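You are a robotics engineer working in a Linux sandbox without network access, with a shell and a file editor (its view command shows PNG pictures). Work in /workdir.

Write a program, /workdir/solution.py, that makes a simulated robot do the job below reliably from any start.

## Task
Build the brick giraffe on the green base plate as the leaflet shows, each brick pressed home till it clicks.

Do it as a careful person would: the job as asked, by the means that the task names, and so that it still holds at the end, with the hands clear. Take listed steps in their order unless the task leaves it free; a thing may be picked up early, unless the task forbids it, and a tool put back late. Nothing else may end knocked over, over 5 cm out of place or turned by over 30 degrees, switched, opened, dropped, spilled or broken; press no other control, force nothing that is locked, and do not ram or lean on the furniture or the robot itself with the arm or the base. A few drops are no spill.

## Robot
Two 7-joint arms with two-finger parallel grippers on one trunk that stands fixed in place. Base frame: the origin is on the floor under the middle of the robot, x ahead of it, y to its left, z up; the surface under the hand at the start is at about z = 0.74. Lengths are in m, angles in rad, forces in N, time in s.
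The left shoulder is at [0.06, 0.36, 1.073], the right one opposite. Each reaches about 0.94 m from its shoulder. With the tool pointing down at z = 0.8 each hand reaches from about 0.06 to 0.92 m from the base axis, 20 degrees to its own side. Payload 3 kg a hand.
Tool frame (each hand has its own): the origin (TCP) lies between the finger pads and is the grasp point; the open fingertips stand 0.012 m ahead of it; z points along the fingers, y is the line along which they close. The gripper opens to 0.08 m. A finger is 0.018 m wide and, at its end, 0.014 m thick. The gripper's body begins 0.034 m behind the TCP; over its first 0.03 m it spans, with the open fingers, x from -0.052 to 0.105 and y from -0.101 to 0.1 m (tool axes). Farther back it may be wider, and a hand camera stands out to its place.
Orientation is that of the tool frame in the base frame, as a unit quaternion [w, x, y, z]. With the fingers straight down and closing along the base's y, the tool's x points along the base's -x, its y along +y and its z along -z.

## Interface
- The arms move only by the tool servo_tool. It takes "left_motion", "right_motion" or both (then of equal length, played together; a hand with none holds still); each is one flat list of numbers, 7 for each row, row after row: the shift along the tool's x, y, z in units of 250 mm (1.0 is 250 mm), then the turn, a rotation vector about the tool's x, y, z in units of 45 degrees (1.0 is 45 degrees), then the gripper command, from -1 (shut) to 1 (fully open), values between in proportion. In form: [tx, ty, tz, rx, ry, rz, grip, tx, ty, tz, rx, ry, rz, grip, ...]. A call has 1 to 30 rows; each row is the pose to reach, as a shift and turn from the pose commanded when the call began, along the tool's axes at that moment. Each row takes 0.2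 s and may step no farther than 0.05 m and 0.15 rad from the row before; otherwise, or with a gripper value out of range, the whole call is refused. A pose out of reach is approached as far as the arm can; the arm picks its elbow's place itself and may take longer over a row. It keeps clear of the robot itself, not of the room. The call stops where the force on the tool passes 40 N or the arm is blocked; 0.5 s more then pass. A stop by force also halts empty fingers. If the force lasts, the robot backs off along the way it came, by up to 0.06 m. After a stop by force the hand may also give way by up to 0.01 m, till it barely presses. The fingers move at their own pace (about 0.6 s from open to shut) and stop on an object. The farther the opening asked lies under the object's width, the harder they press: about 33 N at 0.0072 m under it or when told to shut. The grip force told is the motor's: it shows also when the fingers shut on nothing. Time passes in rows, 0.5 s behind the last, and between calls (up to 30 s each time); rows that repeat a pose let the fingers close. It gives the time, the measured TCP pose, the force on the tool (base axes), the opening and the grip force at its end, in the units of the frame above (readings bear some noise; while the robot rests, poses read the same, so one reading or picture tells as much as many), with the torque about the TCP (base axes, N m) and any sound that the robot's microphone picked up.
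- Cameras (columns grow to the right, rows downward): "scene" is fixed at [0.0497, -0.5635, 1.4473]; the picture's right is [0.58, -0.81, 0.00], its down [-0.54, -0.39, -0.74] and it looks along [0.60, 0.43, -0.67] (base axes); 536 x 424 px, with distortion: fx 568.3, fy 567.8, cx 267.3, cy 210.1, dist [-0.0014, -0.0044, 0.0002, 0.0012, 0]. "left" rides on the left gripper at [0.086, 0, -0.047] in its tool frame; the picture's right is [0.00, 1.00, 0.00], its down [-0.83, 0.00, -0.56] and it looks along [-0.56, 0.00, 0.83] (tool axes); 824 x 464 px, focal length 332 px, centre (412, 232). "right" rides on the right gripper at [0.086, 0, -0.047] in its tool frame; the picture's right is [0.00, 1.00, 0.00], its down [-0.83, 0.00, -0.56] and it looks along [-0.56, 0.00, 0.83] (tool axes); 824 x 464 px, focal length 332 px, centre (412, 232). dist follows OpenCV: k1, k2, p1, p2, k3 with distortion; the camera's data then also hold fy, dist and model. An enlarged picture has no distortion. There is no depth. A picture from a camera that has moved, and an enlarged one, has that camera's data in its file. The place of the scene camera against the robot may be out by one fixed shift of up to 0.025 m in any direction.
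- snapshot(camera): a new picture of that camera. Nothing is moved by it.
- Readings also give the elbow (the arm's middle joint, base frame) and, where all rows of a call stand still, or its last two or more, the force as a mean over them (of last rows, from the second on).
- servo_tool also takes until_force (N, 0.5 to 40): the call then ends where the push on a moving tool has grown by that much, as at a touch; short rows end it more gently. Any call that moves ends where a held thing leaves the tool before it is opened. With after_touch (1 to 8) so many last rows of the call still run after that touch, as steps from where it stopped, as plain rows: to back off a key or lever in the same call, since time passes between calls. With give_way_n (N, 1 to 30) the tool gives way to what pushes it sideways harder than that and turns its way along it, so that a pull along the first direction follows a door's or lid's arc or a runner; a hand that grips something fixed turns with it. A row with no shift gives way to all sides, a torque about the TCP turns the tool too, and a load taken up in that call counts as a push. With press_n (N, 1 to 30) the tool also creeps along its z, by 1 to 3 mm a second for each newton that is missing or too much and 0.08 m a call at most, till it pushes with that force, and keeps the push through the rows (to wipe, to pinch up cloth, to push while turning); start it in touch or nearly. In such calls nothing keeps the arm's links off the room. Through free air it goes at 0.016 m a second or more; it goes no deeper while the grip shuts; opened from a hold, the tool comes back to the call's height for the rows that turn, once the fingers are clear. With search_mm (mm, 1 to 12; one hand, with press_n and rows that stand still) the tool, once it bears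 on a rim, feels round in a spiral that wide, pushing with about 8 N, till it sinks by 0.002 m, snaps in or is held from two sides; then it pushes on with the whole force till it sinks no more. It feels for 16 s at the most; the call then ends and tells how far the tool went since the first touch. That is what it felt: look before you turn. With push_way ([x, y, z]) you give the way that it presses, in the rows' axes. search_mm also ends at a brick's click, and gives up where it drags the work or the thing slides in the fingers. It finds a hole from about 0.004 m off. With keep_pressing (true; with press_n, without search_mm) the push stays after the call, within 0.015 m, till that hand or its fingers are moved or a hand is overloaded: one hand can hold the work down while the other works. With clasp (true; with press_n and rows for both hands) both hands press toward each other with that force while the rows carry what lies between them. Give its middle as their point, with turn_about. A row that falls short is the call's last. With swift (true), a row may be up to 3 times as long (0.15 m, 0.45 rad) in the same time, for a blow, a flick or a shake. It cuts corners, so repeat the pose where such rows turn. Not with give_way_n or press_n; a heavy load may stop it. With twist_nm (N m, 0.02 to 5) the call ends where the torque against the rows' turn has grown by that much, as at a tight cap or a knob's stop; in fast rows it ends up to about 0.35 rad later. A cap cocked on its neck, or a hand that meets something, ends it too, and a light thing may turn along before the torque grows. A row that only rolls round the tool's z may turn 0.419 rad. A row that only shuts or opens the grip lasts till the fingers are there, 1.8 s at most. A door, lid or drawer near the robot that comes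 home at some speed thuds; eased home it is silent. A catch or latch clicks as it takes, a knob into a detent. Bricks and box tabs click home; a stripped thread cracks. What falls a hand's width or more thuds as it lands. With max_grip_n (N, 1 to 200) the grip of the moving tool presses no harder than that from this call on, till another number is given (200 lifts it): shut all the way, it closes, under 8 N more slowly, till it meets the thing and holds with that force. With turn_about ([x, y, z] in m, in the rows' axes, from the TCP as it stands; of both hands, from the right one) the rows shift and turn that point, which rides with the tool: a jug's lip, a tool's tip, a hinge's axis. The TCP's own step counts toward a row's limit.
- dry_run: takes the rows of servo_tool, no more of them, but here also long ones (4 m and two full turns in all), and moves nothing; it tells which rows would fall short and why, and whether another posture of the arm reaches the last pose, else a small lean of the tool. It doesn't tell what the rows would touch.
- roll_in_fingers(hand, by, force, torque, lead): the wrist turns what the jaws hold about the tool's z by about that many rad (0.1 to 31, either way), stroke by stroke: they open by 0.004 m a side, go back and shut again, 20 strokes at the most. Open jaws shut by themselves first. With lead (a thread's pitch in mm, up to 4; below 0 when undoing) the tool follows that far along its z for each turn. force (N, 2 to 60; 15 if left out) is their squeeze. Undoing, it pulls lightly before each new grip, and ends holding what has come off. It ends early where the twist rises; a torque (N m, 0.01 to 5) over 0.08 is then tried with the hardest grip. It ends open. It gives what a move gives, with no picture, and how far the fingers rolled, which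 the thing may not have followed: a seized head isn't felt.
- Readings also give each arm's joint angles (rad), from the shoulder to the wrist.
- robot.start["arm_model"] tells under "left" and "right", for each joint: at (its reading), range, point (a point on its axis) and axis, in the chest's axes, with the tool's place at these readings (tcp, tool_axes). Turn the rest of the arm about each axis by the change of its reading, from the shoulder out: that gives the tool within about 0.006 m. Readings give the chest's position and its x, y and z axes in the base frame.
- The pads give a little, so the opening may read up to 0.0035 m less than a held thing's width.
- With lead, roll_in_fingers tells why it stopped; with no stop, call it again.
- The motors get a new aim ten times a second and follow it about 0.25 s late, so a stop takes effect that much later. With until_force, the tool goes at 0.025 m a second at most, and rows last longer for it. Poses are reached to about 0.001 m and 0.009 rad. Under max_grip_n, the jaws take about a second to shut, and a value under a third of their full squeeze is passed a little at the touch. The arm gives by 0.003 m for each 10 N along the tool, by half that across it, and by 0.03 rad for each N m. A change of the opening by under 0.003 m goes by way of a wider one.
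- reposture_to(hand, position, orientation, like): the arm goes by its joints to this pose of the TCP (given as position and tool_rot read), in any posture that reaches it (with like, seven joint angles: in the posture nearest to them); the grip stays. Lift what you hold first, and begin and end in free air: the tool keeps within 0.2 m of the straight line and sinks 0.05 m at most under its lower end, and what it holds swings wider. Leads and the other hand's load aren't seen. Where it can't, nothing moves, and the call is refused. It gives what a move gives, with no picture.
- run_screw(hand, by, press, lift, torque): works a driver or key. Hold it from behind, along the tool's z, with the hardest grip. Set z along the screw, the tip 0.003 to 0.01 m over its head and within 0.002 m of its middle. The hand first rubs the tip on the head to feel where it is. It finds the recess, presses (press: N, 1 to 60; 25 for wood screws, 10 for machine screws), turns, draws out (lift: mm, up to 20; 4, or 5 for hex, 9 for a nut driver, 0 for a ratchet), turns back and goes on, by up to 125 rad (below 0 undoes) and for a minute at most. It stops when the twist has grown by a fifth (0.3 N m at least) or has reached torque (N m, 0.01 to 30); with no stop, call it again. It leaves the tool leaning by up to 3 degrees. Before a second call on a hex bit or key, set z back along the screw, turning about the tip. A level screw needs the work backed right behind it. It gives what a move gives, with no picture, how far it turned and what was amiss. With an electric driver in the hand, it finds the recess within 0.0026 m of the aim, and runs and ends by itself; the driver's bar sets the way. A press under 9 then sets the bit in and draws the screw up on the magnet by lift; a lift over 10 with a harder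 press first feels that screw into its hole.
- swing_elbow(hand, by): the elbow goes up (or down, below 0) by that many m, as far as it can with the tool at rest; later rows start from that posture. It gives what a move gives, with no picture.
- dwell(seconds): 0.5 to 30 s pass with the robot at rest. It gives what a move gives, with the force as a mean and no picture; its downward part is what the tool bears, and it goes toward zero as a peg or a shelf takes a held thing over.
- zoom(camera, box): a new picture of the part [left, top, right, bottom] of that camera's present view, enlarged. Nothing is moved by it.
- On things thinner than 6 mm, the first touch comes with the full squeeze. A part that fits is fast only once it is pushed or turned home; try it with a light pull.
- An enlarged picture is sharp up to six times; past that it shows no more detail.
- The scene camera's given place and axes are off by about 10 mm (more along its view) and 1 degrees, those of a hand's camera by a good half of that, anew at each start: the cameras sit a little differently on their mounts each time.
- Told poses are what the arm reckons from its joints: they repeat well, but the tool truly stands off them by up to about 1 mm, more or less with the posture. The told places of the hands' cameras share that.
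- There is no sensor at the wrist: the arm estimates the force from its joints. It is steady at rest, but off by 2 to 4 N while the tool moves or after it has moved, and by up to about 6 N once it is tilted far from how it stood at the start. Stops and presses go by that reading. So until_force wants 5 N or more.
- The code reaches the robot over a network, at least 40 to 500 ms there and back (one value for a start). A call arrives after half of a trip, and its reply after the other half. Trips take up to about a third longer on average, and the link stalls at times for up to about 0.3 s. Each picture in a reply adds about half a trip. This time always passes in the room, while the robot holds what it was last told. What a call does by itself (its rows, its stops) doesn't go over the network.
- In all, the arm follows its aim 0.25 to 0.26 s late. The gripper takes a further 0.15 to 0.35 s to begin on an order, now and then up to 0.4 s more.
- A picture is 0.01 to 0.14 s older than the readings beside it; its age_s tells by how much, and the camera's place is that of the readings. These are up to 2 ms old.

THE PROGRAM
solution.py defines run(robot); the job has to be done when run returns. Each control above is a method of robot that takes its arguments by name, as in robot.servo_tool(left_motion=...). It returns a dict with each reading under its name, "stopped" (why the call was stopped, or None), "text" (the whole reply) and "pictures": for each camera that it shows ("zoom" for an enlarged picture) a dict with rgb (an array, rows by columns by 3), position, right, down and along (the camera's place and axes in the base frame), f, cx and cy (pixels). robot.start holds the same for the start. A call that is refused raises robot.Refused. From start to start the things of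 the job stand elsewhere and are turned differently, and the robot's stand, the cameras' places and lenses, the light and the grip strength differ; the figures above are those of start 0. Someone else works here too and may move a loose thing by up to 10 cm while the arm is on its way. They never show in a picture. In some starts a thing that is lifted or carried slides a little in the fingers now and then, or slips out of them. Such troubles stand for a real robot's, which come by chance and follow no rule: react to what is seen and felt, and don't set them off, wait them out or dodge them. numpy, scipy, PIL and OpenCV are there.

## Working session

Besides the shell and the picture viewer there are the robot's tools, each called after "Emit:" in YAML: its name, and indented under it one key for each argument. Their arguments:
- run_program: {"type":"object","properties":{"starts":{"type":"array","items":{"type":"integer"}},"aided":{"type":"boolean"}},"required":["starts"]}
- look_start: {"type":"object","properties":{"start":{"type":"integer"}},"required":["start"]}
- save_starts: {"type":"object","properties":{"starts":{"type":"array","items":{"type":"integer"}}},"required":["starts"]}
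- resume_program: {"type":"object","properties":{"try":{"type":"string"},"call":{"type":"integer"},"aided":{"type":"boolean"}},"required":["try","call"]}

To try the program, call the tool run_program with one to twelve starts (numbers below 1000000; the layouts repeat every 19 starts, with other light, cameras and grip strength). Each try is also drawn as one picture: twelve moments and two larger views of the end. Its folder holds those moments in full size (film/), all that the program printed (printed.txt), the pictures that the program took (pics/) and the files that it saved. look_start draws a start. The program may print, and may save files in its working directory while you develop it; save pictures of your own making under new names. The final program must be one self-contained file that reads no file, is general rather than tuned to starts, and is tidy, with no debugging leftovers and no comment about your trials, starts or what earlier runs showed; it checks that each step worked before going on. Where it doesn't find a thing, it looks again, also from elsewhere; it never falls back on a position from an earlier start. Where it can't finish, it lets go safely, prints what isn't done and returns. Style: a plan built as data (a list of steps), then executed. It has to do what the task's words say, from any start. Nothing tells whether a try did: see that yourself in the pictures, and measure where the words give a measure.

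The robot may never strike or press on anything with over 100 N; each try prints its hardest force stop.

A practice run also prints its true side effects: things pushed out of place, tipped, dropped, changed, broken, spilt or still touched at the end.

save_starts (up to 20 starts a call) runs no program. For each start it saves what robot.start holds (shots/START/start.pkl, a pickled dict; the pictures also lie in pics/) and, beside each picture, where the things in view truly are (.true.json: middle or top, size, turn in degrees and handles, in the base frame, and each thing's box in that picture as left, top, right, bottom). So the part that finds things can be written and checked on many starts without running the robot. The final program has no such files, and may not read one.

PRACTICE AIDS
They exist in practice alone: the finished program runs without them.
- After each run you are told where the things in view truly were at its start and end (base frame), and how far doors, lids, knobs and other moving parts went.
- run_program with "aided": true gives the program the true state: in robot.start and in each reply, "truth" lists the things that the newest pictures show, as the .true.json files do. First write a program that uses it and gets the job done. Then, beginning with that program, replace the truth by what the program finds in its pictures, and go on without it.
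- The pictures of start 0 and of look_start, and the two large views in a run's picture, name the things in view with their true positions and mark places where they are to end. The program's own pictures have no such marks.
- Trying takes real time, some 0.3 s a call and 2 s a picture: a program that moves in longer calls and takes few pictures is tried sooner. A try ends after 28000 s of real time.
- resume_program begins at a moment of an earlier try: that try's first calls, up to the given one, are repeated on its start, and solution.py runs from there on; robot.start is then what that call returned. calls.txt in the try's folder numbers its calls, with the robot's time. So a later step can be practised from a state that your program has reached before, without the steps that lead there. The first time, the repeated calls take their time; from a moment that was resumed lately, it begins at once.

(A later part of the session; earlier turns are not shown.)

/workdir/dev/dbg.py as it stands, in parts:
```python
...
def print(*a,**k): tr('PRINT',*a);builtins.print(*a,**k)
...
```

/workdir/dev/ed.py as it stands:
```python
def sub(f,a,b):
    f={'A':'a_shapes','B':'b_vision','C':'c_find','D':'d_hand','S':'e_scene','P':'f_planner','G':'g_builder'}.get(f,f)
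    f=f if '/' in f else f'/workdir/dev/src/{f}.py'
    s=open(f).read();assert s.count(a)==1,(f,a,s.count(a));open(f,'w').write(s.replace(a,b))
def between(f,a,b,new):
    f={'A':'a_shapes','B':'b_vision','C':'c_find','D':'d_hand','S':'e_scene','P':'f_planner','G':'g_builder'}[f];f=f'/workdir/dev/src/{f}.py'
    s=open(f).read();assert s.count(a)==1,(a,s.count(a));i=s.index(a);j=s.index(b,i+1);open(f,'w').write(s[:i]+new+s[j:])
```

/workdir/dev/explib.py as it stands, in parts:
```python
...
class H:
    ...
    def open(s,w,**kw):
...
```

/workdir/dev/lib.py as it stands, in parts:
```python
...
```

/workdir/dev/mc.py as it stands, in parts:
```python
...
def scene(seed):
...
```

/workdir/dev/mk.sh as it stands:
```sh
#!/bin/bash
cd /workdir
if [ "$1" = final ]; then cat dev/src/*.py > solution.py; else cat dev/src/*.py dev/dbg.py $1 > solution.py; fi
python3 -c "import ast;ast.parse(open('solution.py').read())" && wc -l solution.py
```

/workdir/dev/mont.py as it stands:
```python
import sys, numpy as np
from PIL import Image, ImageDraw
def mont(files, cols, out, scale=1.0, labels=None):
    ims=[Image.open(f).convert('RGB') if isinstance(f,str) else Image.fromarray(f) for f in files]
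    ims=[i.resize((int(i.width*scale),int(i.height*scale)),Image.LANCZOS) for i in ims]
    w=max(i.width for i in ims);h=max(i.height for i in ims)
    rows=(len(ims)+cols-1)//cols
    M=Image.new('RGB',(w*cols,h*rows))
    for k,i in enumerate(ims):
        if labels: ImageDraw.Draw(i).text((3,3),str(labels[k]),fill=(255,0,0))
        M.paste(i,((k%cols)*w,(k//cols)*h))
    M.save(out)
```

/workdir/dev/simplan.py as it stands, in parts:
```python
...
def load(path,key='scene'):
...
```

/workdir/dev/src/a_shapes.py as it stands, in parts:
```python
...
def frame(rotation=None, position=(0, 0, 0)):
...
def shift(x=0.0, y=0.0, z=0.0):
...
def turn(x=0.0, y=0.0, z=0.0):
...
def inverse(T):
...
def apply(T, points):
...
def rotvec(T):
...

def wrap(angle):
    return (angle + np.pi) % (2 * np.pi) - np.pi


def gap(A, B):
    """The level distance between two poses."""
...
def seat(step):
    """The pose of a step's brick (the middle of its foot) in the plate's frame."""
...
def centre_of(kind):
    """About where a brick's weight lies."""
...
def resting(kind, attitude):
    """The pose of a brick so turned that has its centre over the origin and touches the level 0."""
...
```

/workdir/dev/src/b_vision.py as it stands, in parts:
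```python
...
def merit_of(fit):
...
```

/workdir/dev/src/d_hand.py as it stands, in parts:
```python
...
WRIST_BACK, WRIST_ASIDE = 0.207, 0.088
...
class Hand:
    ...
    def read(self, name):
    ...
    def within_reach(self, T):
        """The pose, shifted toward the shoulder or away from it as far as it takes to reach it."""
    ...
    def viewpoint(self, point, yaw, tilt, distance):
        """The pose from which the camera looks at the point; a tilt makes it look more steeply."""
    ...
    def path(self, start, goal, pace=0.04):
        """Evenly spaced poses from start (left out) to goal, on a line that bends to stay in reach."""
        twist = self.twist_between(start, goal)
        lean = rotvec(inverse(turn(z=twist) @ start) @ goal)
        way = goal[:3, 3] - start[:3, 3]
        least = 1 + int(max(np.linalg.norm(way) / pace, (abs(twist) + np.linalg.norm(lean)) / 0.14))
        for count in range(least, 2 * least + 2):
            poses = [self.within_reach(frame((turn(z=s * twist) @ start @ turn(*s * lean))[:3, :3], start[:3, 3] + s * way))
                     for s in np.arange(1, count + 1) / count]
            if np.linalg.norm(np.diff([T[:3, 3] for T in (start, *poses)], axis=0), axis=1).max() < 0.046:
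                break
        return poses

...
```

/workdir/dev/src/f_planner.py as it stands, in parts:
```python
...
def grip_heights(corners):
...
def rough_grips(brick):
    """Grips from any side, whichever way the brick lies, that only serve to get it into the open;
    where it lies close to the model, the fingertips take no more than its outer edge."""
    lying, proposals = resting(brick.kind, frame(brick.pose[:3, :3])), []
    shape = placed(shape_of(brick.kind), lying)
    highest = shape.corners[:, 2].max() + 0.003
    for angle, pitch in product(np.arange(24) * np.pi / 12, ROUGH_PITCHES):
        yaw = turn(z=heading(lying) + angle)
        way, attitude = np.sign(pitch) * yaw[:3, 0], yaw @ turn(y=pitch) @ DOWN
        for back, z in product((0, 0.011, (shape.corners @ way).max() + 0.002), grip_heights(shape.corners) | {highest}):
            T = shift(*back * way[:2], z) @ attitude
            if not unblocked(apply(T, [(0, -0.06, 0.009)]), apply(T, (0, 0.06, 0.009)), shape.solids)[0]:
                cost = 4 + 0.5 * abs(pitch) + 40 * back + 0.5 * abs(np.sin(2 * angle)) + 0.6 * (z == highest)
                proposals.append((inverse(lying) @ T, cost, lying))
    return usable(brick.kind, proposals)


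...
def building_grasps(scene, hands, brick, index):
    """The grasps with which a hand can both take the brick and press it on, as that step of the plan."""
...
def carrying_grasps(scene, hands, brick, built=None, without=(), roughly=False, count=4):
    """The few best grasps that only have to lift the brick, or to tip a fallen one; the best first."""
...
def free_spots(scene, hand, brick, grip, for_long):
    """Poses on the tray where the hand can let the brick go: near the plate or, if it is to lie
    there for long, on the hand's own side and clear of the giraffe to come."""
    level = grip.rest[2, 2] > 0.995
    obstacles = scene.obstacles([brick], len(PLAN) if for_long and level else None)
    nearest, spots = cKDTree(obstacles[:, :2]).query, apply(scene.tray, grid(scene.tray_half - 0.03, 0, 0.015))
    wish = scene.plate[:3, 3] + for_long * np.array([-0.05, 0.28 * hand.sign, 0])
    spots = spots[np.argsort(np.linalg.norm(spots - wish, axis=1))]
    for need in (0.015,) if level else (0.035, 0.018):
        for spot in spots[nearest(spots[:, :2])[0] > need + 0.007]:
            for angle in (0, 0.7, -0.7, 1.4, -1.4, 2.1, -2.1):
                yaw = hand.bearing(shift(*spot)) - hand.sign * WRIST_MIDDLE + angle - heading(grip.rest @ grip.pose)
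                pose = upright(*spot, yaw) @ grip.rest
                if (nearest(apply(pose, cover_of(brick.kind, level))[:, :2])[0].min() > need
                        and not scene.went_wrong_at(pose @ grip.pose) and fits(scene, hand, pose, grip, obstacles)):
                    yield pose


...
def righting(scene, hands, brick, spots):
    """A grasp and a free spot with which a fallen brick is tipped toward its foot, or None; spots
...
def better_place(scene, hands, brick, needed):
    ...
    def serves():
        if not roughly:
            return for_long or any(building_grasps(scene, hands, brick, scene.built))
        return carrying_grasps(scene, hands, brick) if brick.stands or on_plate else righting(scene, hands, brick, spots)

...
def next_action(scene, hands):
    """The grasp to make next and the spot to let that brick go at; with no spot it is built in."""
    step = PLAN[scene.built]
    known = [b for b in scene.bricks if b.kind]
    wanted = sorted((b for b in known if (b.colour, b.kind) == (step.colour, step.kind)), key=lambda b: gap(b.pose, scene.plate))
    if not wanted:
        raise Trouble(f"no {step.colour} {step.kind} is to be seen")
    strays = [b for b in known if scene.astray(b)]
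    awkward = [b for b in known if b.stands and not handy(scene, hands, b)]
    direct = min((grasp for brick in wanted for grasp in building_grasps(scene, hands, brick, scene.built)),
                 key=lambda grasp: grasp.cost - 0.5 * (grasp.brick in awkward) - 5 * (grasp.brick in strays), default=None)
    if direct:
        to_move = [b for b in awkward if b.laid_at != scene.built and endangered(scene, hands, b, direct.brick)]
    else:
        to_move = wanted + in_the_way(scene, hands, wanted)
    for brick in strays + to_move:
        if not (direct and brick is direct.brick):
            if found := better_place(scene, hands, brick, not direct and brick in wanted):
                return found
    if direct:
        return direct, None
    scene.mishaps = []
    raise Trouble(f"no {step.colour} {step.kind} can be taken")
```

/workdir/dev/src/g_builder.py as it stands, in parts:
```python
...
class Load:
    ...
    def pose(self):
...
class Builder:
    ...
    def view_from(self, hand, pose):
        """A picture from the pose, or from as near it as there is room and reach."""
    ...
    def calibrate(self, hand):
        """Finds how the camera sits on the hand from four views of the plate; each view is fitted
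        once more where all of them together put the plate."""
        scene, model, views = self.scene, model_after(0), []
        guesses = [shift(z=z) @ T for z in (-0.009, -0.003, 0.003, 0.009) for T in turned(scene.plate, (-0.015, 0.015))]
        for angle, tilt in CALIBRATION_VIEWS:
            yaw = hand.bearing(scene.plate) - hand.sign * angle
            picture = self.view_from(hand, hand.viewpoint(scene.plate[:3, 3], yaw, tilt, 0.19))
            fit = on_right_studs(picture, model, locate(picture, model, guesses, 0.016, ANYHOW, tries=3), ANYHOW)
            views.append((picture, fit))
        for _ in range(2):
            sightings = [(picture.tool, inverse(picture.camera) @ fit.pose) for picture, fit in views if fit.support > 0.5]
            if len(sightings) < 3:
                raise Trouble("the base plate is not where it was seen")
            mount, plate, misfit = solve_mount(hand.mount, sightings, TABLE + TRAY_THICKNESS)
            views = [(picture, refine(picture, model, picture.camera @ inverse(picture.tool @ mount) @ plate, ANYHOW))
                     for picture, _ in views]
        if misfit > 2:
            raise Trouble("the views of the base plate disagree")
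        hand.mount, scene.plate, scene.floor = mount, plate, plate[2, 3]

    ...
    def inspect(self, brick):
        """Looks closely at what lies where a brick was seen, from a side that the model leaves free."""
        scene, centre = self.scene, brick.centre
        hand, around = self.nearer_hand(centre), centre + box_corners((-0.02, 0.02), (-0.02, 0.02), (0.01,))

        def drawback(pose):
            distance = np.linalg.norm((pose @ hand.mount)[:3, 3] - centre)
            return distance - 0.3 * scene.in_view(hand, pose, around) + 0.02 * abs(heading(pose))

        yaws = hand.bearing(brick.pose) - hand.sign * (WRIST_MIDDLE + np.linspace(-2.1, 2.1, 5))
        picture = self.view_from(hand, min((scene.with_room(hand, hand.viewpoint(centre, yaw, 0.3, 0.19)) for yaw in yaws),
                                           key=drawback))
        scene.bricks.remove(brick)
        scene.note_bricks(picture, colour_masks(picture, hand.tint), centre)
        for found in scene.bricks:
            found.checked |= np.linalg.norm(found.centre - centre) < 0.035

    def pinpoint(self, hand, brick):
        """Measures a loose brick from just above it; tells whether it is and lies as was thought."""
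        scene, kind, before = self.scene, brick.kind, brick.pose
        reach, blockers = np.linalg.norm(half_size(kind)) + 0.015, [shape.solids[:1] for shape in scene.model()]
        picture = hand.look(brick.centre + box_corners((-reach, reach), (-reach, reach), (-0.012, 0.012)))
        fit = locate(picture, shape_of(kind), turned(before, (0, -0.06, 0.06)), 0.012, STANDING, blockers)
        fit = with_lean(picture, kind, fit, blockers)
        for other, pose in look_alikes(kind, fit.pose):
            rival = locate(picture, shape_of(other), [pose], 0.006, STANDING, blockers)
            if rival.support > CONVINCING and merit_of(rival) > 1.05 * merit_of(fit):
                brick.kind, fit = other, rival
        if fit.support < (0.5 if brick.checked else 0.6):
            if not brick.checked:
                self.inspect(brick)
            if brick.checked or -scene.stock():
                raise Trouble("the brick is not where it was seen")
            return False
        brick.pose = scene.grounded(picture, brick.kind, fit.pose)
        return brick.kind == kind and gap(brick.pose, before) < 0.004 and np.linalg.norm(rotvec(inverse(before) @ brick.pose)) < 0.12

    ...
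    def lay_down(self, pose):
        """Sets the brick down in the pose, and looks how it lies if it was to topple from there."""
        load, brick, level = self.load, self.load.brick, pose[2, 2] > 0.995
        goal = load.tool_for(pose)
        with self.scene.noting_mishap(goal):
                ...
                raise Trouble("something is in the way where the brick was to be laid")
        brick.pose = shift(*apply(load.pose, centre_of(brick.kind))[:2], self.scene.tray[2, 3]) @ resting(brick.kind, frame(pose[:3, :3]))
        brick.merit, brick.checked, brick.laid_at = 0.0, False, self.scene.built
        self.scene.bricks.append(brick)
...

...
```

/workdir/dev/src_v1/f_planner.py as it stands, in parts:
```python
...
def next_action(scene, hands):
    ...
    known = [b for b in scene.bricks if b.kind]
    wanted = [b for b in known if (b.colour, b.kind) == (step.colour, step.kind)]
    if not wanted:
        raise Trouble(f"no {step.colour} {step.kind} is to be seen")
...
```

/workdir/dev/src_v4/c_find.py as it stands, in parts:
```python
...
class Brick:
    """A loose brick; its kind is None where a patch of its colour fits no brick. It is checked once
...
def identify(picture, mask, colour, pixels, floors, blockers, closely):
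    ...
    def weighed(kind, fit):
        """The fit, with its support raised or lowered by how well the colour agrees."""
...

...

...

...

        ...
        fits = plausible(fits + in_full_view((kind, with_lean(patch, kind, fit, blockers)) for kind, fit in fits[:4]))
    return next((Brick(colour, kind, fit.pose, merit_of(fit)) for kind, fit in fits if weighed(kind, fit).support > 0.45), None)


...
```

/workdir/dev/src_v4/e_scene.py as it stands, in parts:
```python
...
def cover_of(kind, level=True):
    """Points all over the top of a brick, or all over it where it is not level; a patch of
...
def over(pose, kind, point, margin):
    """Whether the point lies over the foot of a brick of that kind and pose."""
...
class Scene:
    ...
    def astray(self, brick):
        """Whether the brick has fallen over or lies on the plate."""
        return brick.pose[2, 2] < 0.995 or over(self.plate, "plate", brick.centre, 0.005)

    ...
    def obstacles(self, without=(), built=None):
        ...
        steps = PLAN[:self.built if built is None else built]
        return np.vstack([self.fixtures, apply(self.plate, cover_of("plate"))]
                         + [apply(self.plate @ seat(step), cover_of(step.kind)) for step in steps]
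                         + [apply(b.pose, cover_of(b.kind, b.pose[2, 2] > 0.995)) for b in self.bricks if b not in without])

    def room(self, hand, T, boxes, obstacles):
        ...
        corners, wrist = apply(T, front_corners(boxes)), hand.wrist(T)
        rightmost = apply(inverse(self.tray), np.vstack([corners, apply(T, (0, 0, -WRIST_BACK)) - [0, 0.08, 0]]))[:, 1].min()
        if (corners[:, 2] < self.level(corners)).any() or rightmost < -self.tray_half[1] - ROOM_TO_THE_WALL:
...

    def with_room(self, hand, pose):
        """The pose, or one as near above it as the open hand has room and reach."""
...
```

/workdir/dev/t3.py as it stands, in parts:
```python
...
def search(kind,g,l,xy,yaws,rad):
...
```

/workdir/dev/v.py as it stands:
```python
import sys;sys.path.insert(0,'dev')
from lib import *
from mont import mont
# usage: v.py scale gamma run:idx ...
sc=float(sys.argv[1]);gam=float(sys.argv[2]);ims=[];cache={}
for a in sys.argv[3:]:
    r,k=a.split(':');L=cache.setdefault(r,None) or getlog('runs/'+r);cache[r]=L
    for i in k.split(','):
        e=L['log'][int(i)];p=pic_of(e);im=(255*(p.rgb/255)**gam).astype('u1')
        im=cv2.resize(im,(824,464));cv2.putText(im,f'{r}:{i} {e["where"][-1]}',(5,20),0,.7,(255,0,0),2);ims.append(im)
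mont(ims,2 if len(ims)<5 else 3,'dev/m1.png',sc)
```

View /workdir/runs/024_start61/film.png

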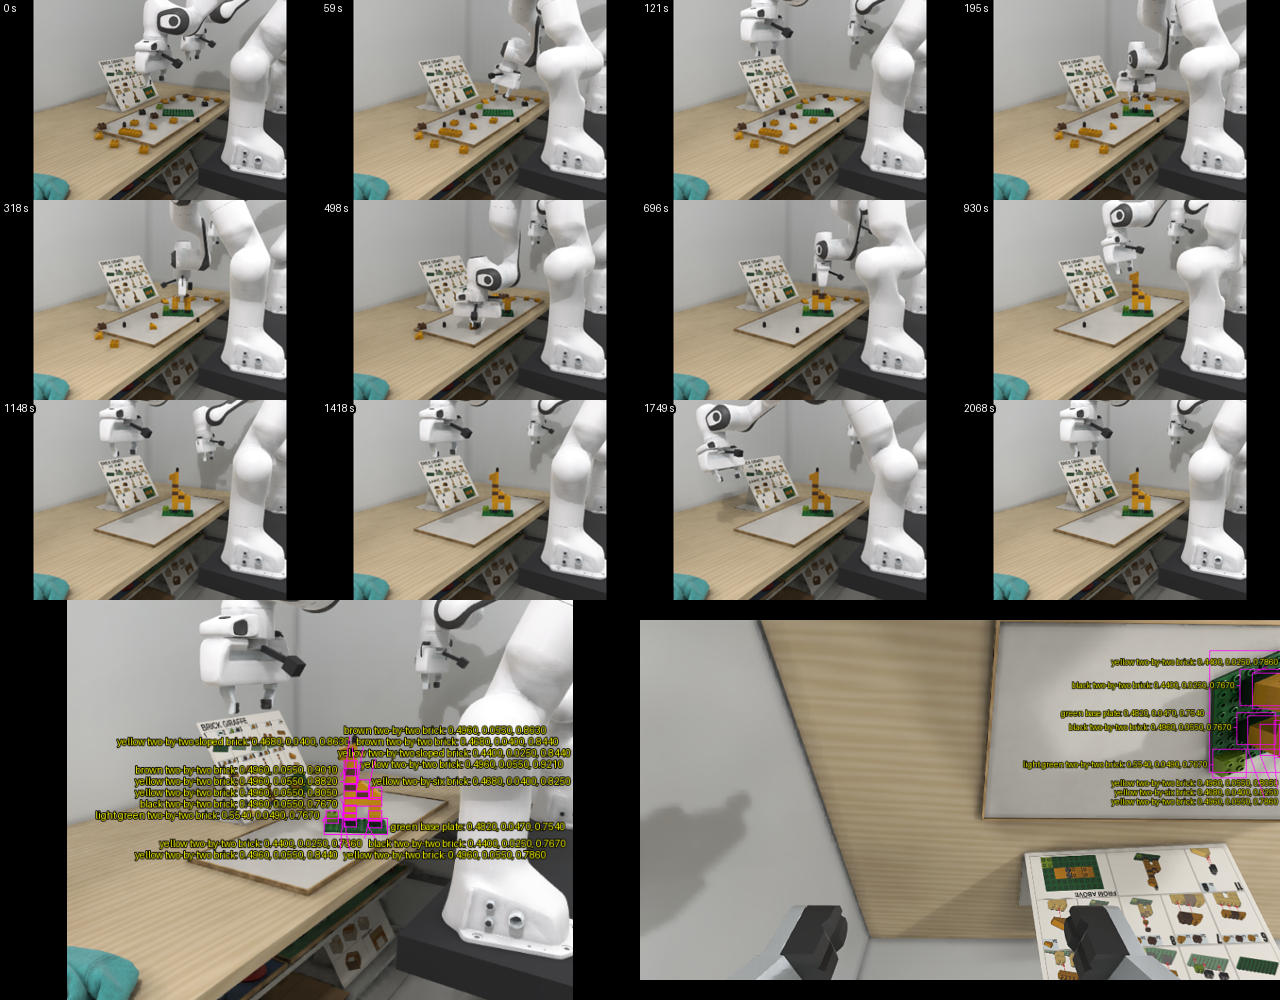

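```bash
cd /workdir; python3 dev/v.py 1 0.7 024_start63:54,55; cat > dev/t51.py <<'EOF'
import glob,re,collections
n=0;C=collections.Counter();picks=0
for f in sorted(glob.glob('runs/0*/trace.txt')):
    S=open(f).read()
    if 'DROPPED' in S or 'FAKE' in S or int(f[5:8])<8: continue
    n+=1;L=S.split('\n');k=0
    for i,l in enumerate(L):
        if ' pick ' in l: cur=' '.join(l.split()[3:6]);k+=1;picks+=1
        if 'held thing lef' in l: print(f[5:-10],k,cur,re.search(r'\[[^\]]*\]',l).group(0));C[k]+=1
print(n,picks,sorted(C.items()))
EOF
python3 dev/t51.py
```

```text
010_start0 9 yellow 2x2 [729.9 [687.8  21.6 838.7]
010_start3 12 brown 2x2 [756.9 [626.4 -42.  911. ]
010_start7 3 light green 2x2 [ 590.5 -325.   812.2]
010_start7 22 yellow 2x3 [ [ 600.7 -148.1  965.6]
013_start36 22 yellow 2x2 [396.4 [ 463.  -114.1  966.7]
013_start37 13 brown 2x2 [ [ 680.8 -145.5  890.4]
013_start37 54 black horn [721. [633.  -25.9 799.8]
014_start54 10 brown 2x2 [470.4 [495.2 232.1 859.3]
014_start54 13 black horn [601.3 [525.7 408.9 786.7]
017_start47 3 light green 2x2 [530.5 -40.7 809.7]
017_start50 4 yellow 2x3 slope [ 658.5 -350.1  807.5]
017_start50 18 yellow 2x2 slope [ 704.6 -122.8  890.2]
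017_start55 17 yellow 2x2 slope [358.3 -15.1 807.7]
017_start73 14 brown 2x2 [715.1 [581.3 131.2 910.9]
021_start59 20 yellow 2x3 [ [ 584.8 -255.6  946.5]
021_start67 10 yellow 2x2 [580.4 [434.3 -71.4 882. ]
021_start70 21 yellow 2x3 [ [593.7 -72.9 986.9]
022_start70 9 yellow 2x6 [593.2 [591.8  68.8 838.1]
022_start79 3 light green 2x2 [676.2 -27.  813. ]
022_start79 15 yellow 2x2 [693.9 [625.1   0.9 913.7]
55 1251 [(3, 3), (4, 1), (9, 2), (10, 2), (12, 1), (13, 2), (14, 1), (15, 1), (17, 1), (18, 1), (20, 1), (21, 1), (22, 2), (54, 1)]
```

View /workdir/dev/m1.png

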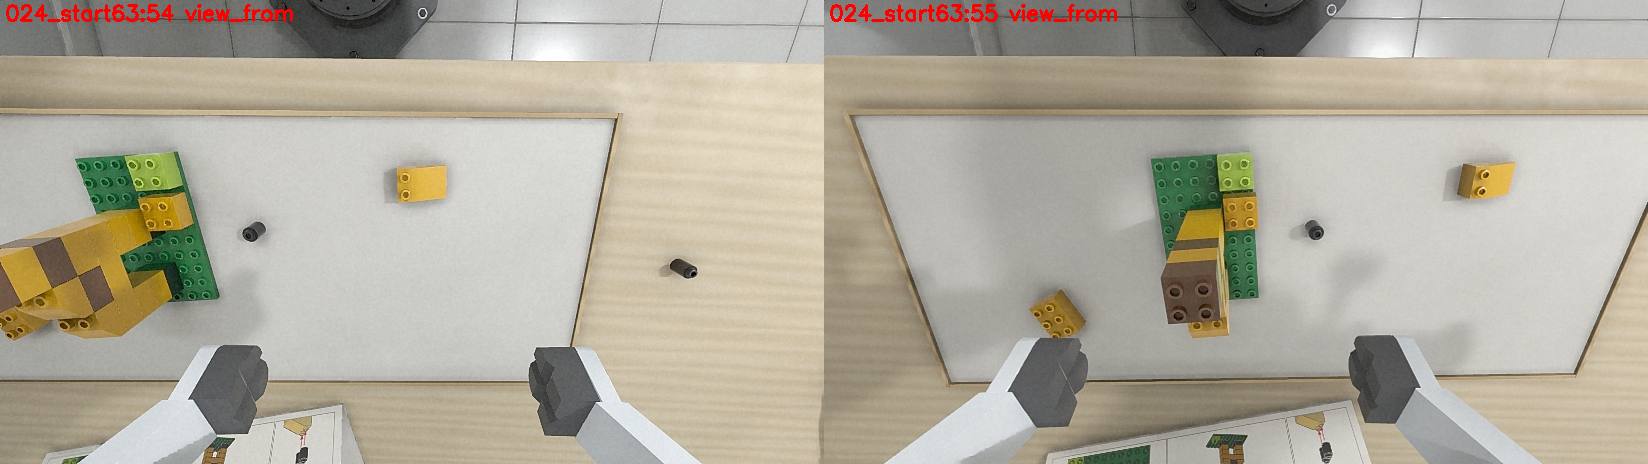

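```bash
cd /workdir; dev/mk.sh final; python3 -m pyflakes solution.py 2>&1 | head; awk 'length>120 {print FILENAME":"FNR": "length}' dev/src/*.py; python3 - <<'EOF'
import ast,re,collections
S=open('solution.py').read();T=ast.parse(S)
names=set()
for n in ast.walk(T):
    if isinstance(n,(ast.FunctionDef,ast.ClassDef)): names.add(n.name)
for n in T.body:
    if isinstance(n,ast.Assign):
        for t in n.targets:
            for m in ast.walk(t):
                if isinstance(m,ast.Name): names.add(m.id)
    if isinstance(n,(ast.Import,ast.ImportFrom)):
        for a in n.names: names.add(a.asname or a.name)
print([x for x in names if len(re.findall(r'\b'+x+r'\b',S))<2])
EOF
```

```text
1886 solution.py
python3.13: No module named pyflakes
dev/src/c_find.py:92: 128
dev/src/d_hand.py:110: 124
dev/src/e_scene.py:193: 124
dev/src/e_scene.py:198: 125
dev/src/f_planner.py:102: 121
dev/src/f_planner.py:233: 121
dev/src/f_planner.py:254: 129
dev/src/f_planner.py:260: 123
dev/src/g_builder.py:141: 123
dev/src/g_builder.py:188: 123
dev/src/g_builder.py:213: 133
dev/src/g_builder.py:271: 138
[]
```

```bash
cd /workdir; python3 - <<'EOF'
import sys;sys.path.insert(0,'dev')
from ed import *
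sub('C','''    return next((Brick(colour, kind, fit.pose, merit_of(fit)) for kind, fit in fits if weighed(kind, fit).support > 0.45), None)''',
'''    return next((Brick(colour, kind, fit.pose, merit_of(fit)) for kind, fit in fits
                 if weighed(kind, fit).support > 0.45), None)''')
sub('D','''            poses = [self.within_reach(frame((turn(z=s * twist) @ start @ turn(*s * lean))[:3, :3], start[:3, 3] + s * way))
                     for s in np.arange(1, count + 1) / count]''',
'''            poses = [frame((turn(z=s * twist) @ start @ turn(*s * lean))[:3, :3], start[:3, 3] + s * way)
                     for s in np.arange(1, count + 1) / count]
            poses = [self.within_reach(T) for T in poses]''')
sub('S','''        return np.vstack([self.fixtures, apply(self.plate, cover_of("plate"))]
                         + [apply(self.plate @ seat(step), cover_of(step.kind)) for step in steps]
                         + [apply(b.pose, cover_of(b.kind, b.pose[2, 2] > 0.995)) for b in self.bricks if b not in without])''',
'''        model = [apply(self.plate @ seat(step), cover_of(step.kind)) for step in steps]
        loose = [apply(b.pose, cover_of(b.kind, is_level(b.pose))) for b in self.bricks if b not in without]
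        return np.vstack([self.fixtures, apply(self.plate, cover_of("plate")), *model, *loose])''')
sub('S','''        rightmost = apply(inverse(self.tray), np.vstack([corners, apply(T, (0, 0, -WRIST_BACK)) - [0, 0.08, 0]]))[:, 1].min()''',
'''        outermost = np.vstack([corners, apply(T, (0, 0, -WRIST_BACK)) - [0, 0.08, 0]])
        rightmost = apply(inverse(self.tray), outermost)[:, 1].min()''')
sub('S','''        return brick.pose[2, 2] < 0.995 or over(''','''        return not is_level(brick.pose) or over(''')
sub('A','''def wrap(angle):''','''def is_level(T):
    return T[2, 2] > 0.995


def wrap(angle):''')
sub('P','''    level = grip.rest[2, 2] > 0.995''','''    level = is_level(grip.rest)''')
sub('G','''self.load, self.load.brick, pose[2, 2] > 0.995''','''self.load, self.load.brick, is_level(pose)''')
sub('P','''        for back, z in product((0, 0.011, (shape.corners @ way).max() + 0.002), grip_heights(shape.corners) | {highest}):''',
'''        edge = (shape.corners @ way).max() + 0.002
        for back, z in product((0, 0.011, edge), grip_heights(shape.corners) | {highest}):''')
sub('P','''        return carrying_grasps(scene, hands, brick) if brick.stands or on_plate else righting(scene, hands, brick, spots)''',
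'''        if brick.stands or on_plate:
            return carrying_grasps(scene, hands, brick)
        return righting(scene, hands, brick, spots)''')
sub('P','''    wanted = sorted((b for b in known if (b.colour, b.kind) == (step.colour, step.kind)), key=lambda b: gap(b.pose, scene.plate))''',
'''    wanted = [b for b in known if (b.colour, b.kind) == (step.colour, step.kind)]
    wanted.sort(key=lambda b: gap(b.pose, scene.plate))''')
sub('P','''    direct = min((grasp for brick in wanted for grasp in building_grasps(scene, hands, brick, scene.built)),
                 key=lambda grasp: grasp.cost - 0.5 * (grasp.brick in awkward) - 5 * (grasp.brick in strays), default=None)''',
'''    direct = min((grasp for brick in wanted for grasp in building_grasps(scene, hands, brick, scene.built)),
                 key=lambda g: g.cost - 0.5 * (g.brick in awkward) - 5 * (g.brick in strays), default=None)''')
sub('G','''            sightings = [(picture.tool, inverse(picture.camera) @ fit.pose) for picture, fit in views if fit.support > 0.5]''',
'''            sightings = [(picture.tool, inverse(picture.camera) @ fit.pose)
                         for picture, fit in views if fit.support > 0.5]''')
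sub('G','''        picture = self.view_from(hand, min((scene.with_room(hand, hand.viewpoint(centre, yaw, 0.3, 0.19)) for yaw in yaws),
                                           key=drawback))''',
'''        poses = [scene.with_room(hand, hand.viewpoint(centre, yaw, 0.3, 0.19)) for yaw in yaws]
        picture = self.view_from(hand, min(poses, key=drawback))''')
sub('G','''        return brick.kind == kind and gap(brick.pose, before) < 0.004 and np.linalg.norm(rotvec(inverse(before) @ brick.pose)) < 0.12''',
'''        turned_by = np.linalg.norm(rotvec(inverse(before) @ brick.pose))
        return brick.kind == kind and gap(brick.pose, before) < 0.004 and turned_by < 0.12''')
sub('G','''        brick.pose = shift(*apply(load.pose, centre_of(brick.kind))[:2], self.scene.tray[2, 3]) @ resting(brick.kind, frame(pose[:3, :3]))''',
'''        x, y, _ = apply(load.pose, centre_of(brick.kind))
        brick.pose = shift(x, y, self.scene.tray[2, 3]) @ resting(brick.kind, frame(pose[:3, :3]))''')
EOF
awk 'length>120 {print FILENAME":"FNR": "length}' dev/src/*.py; cp -r dev/src dev/src_v5; dev/mk.sh
```

```text
1977 solution.py
```

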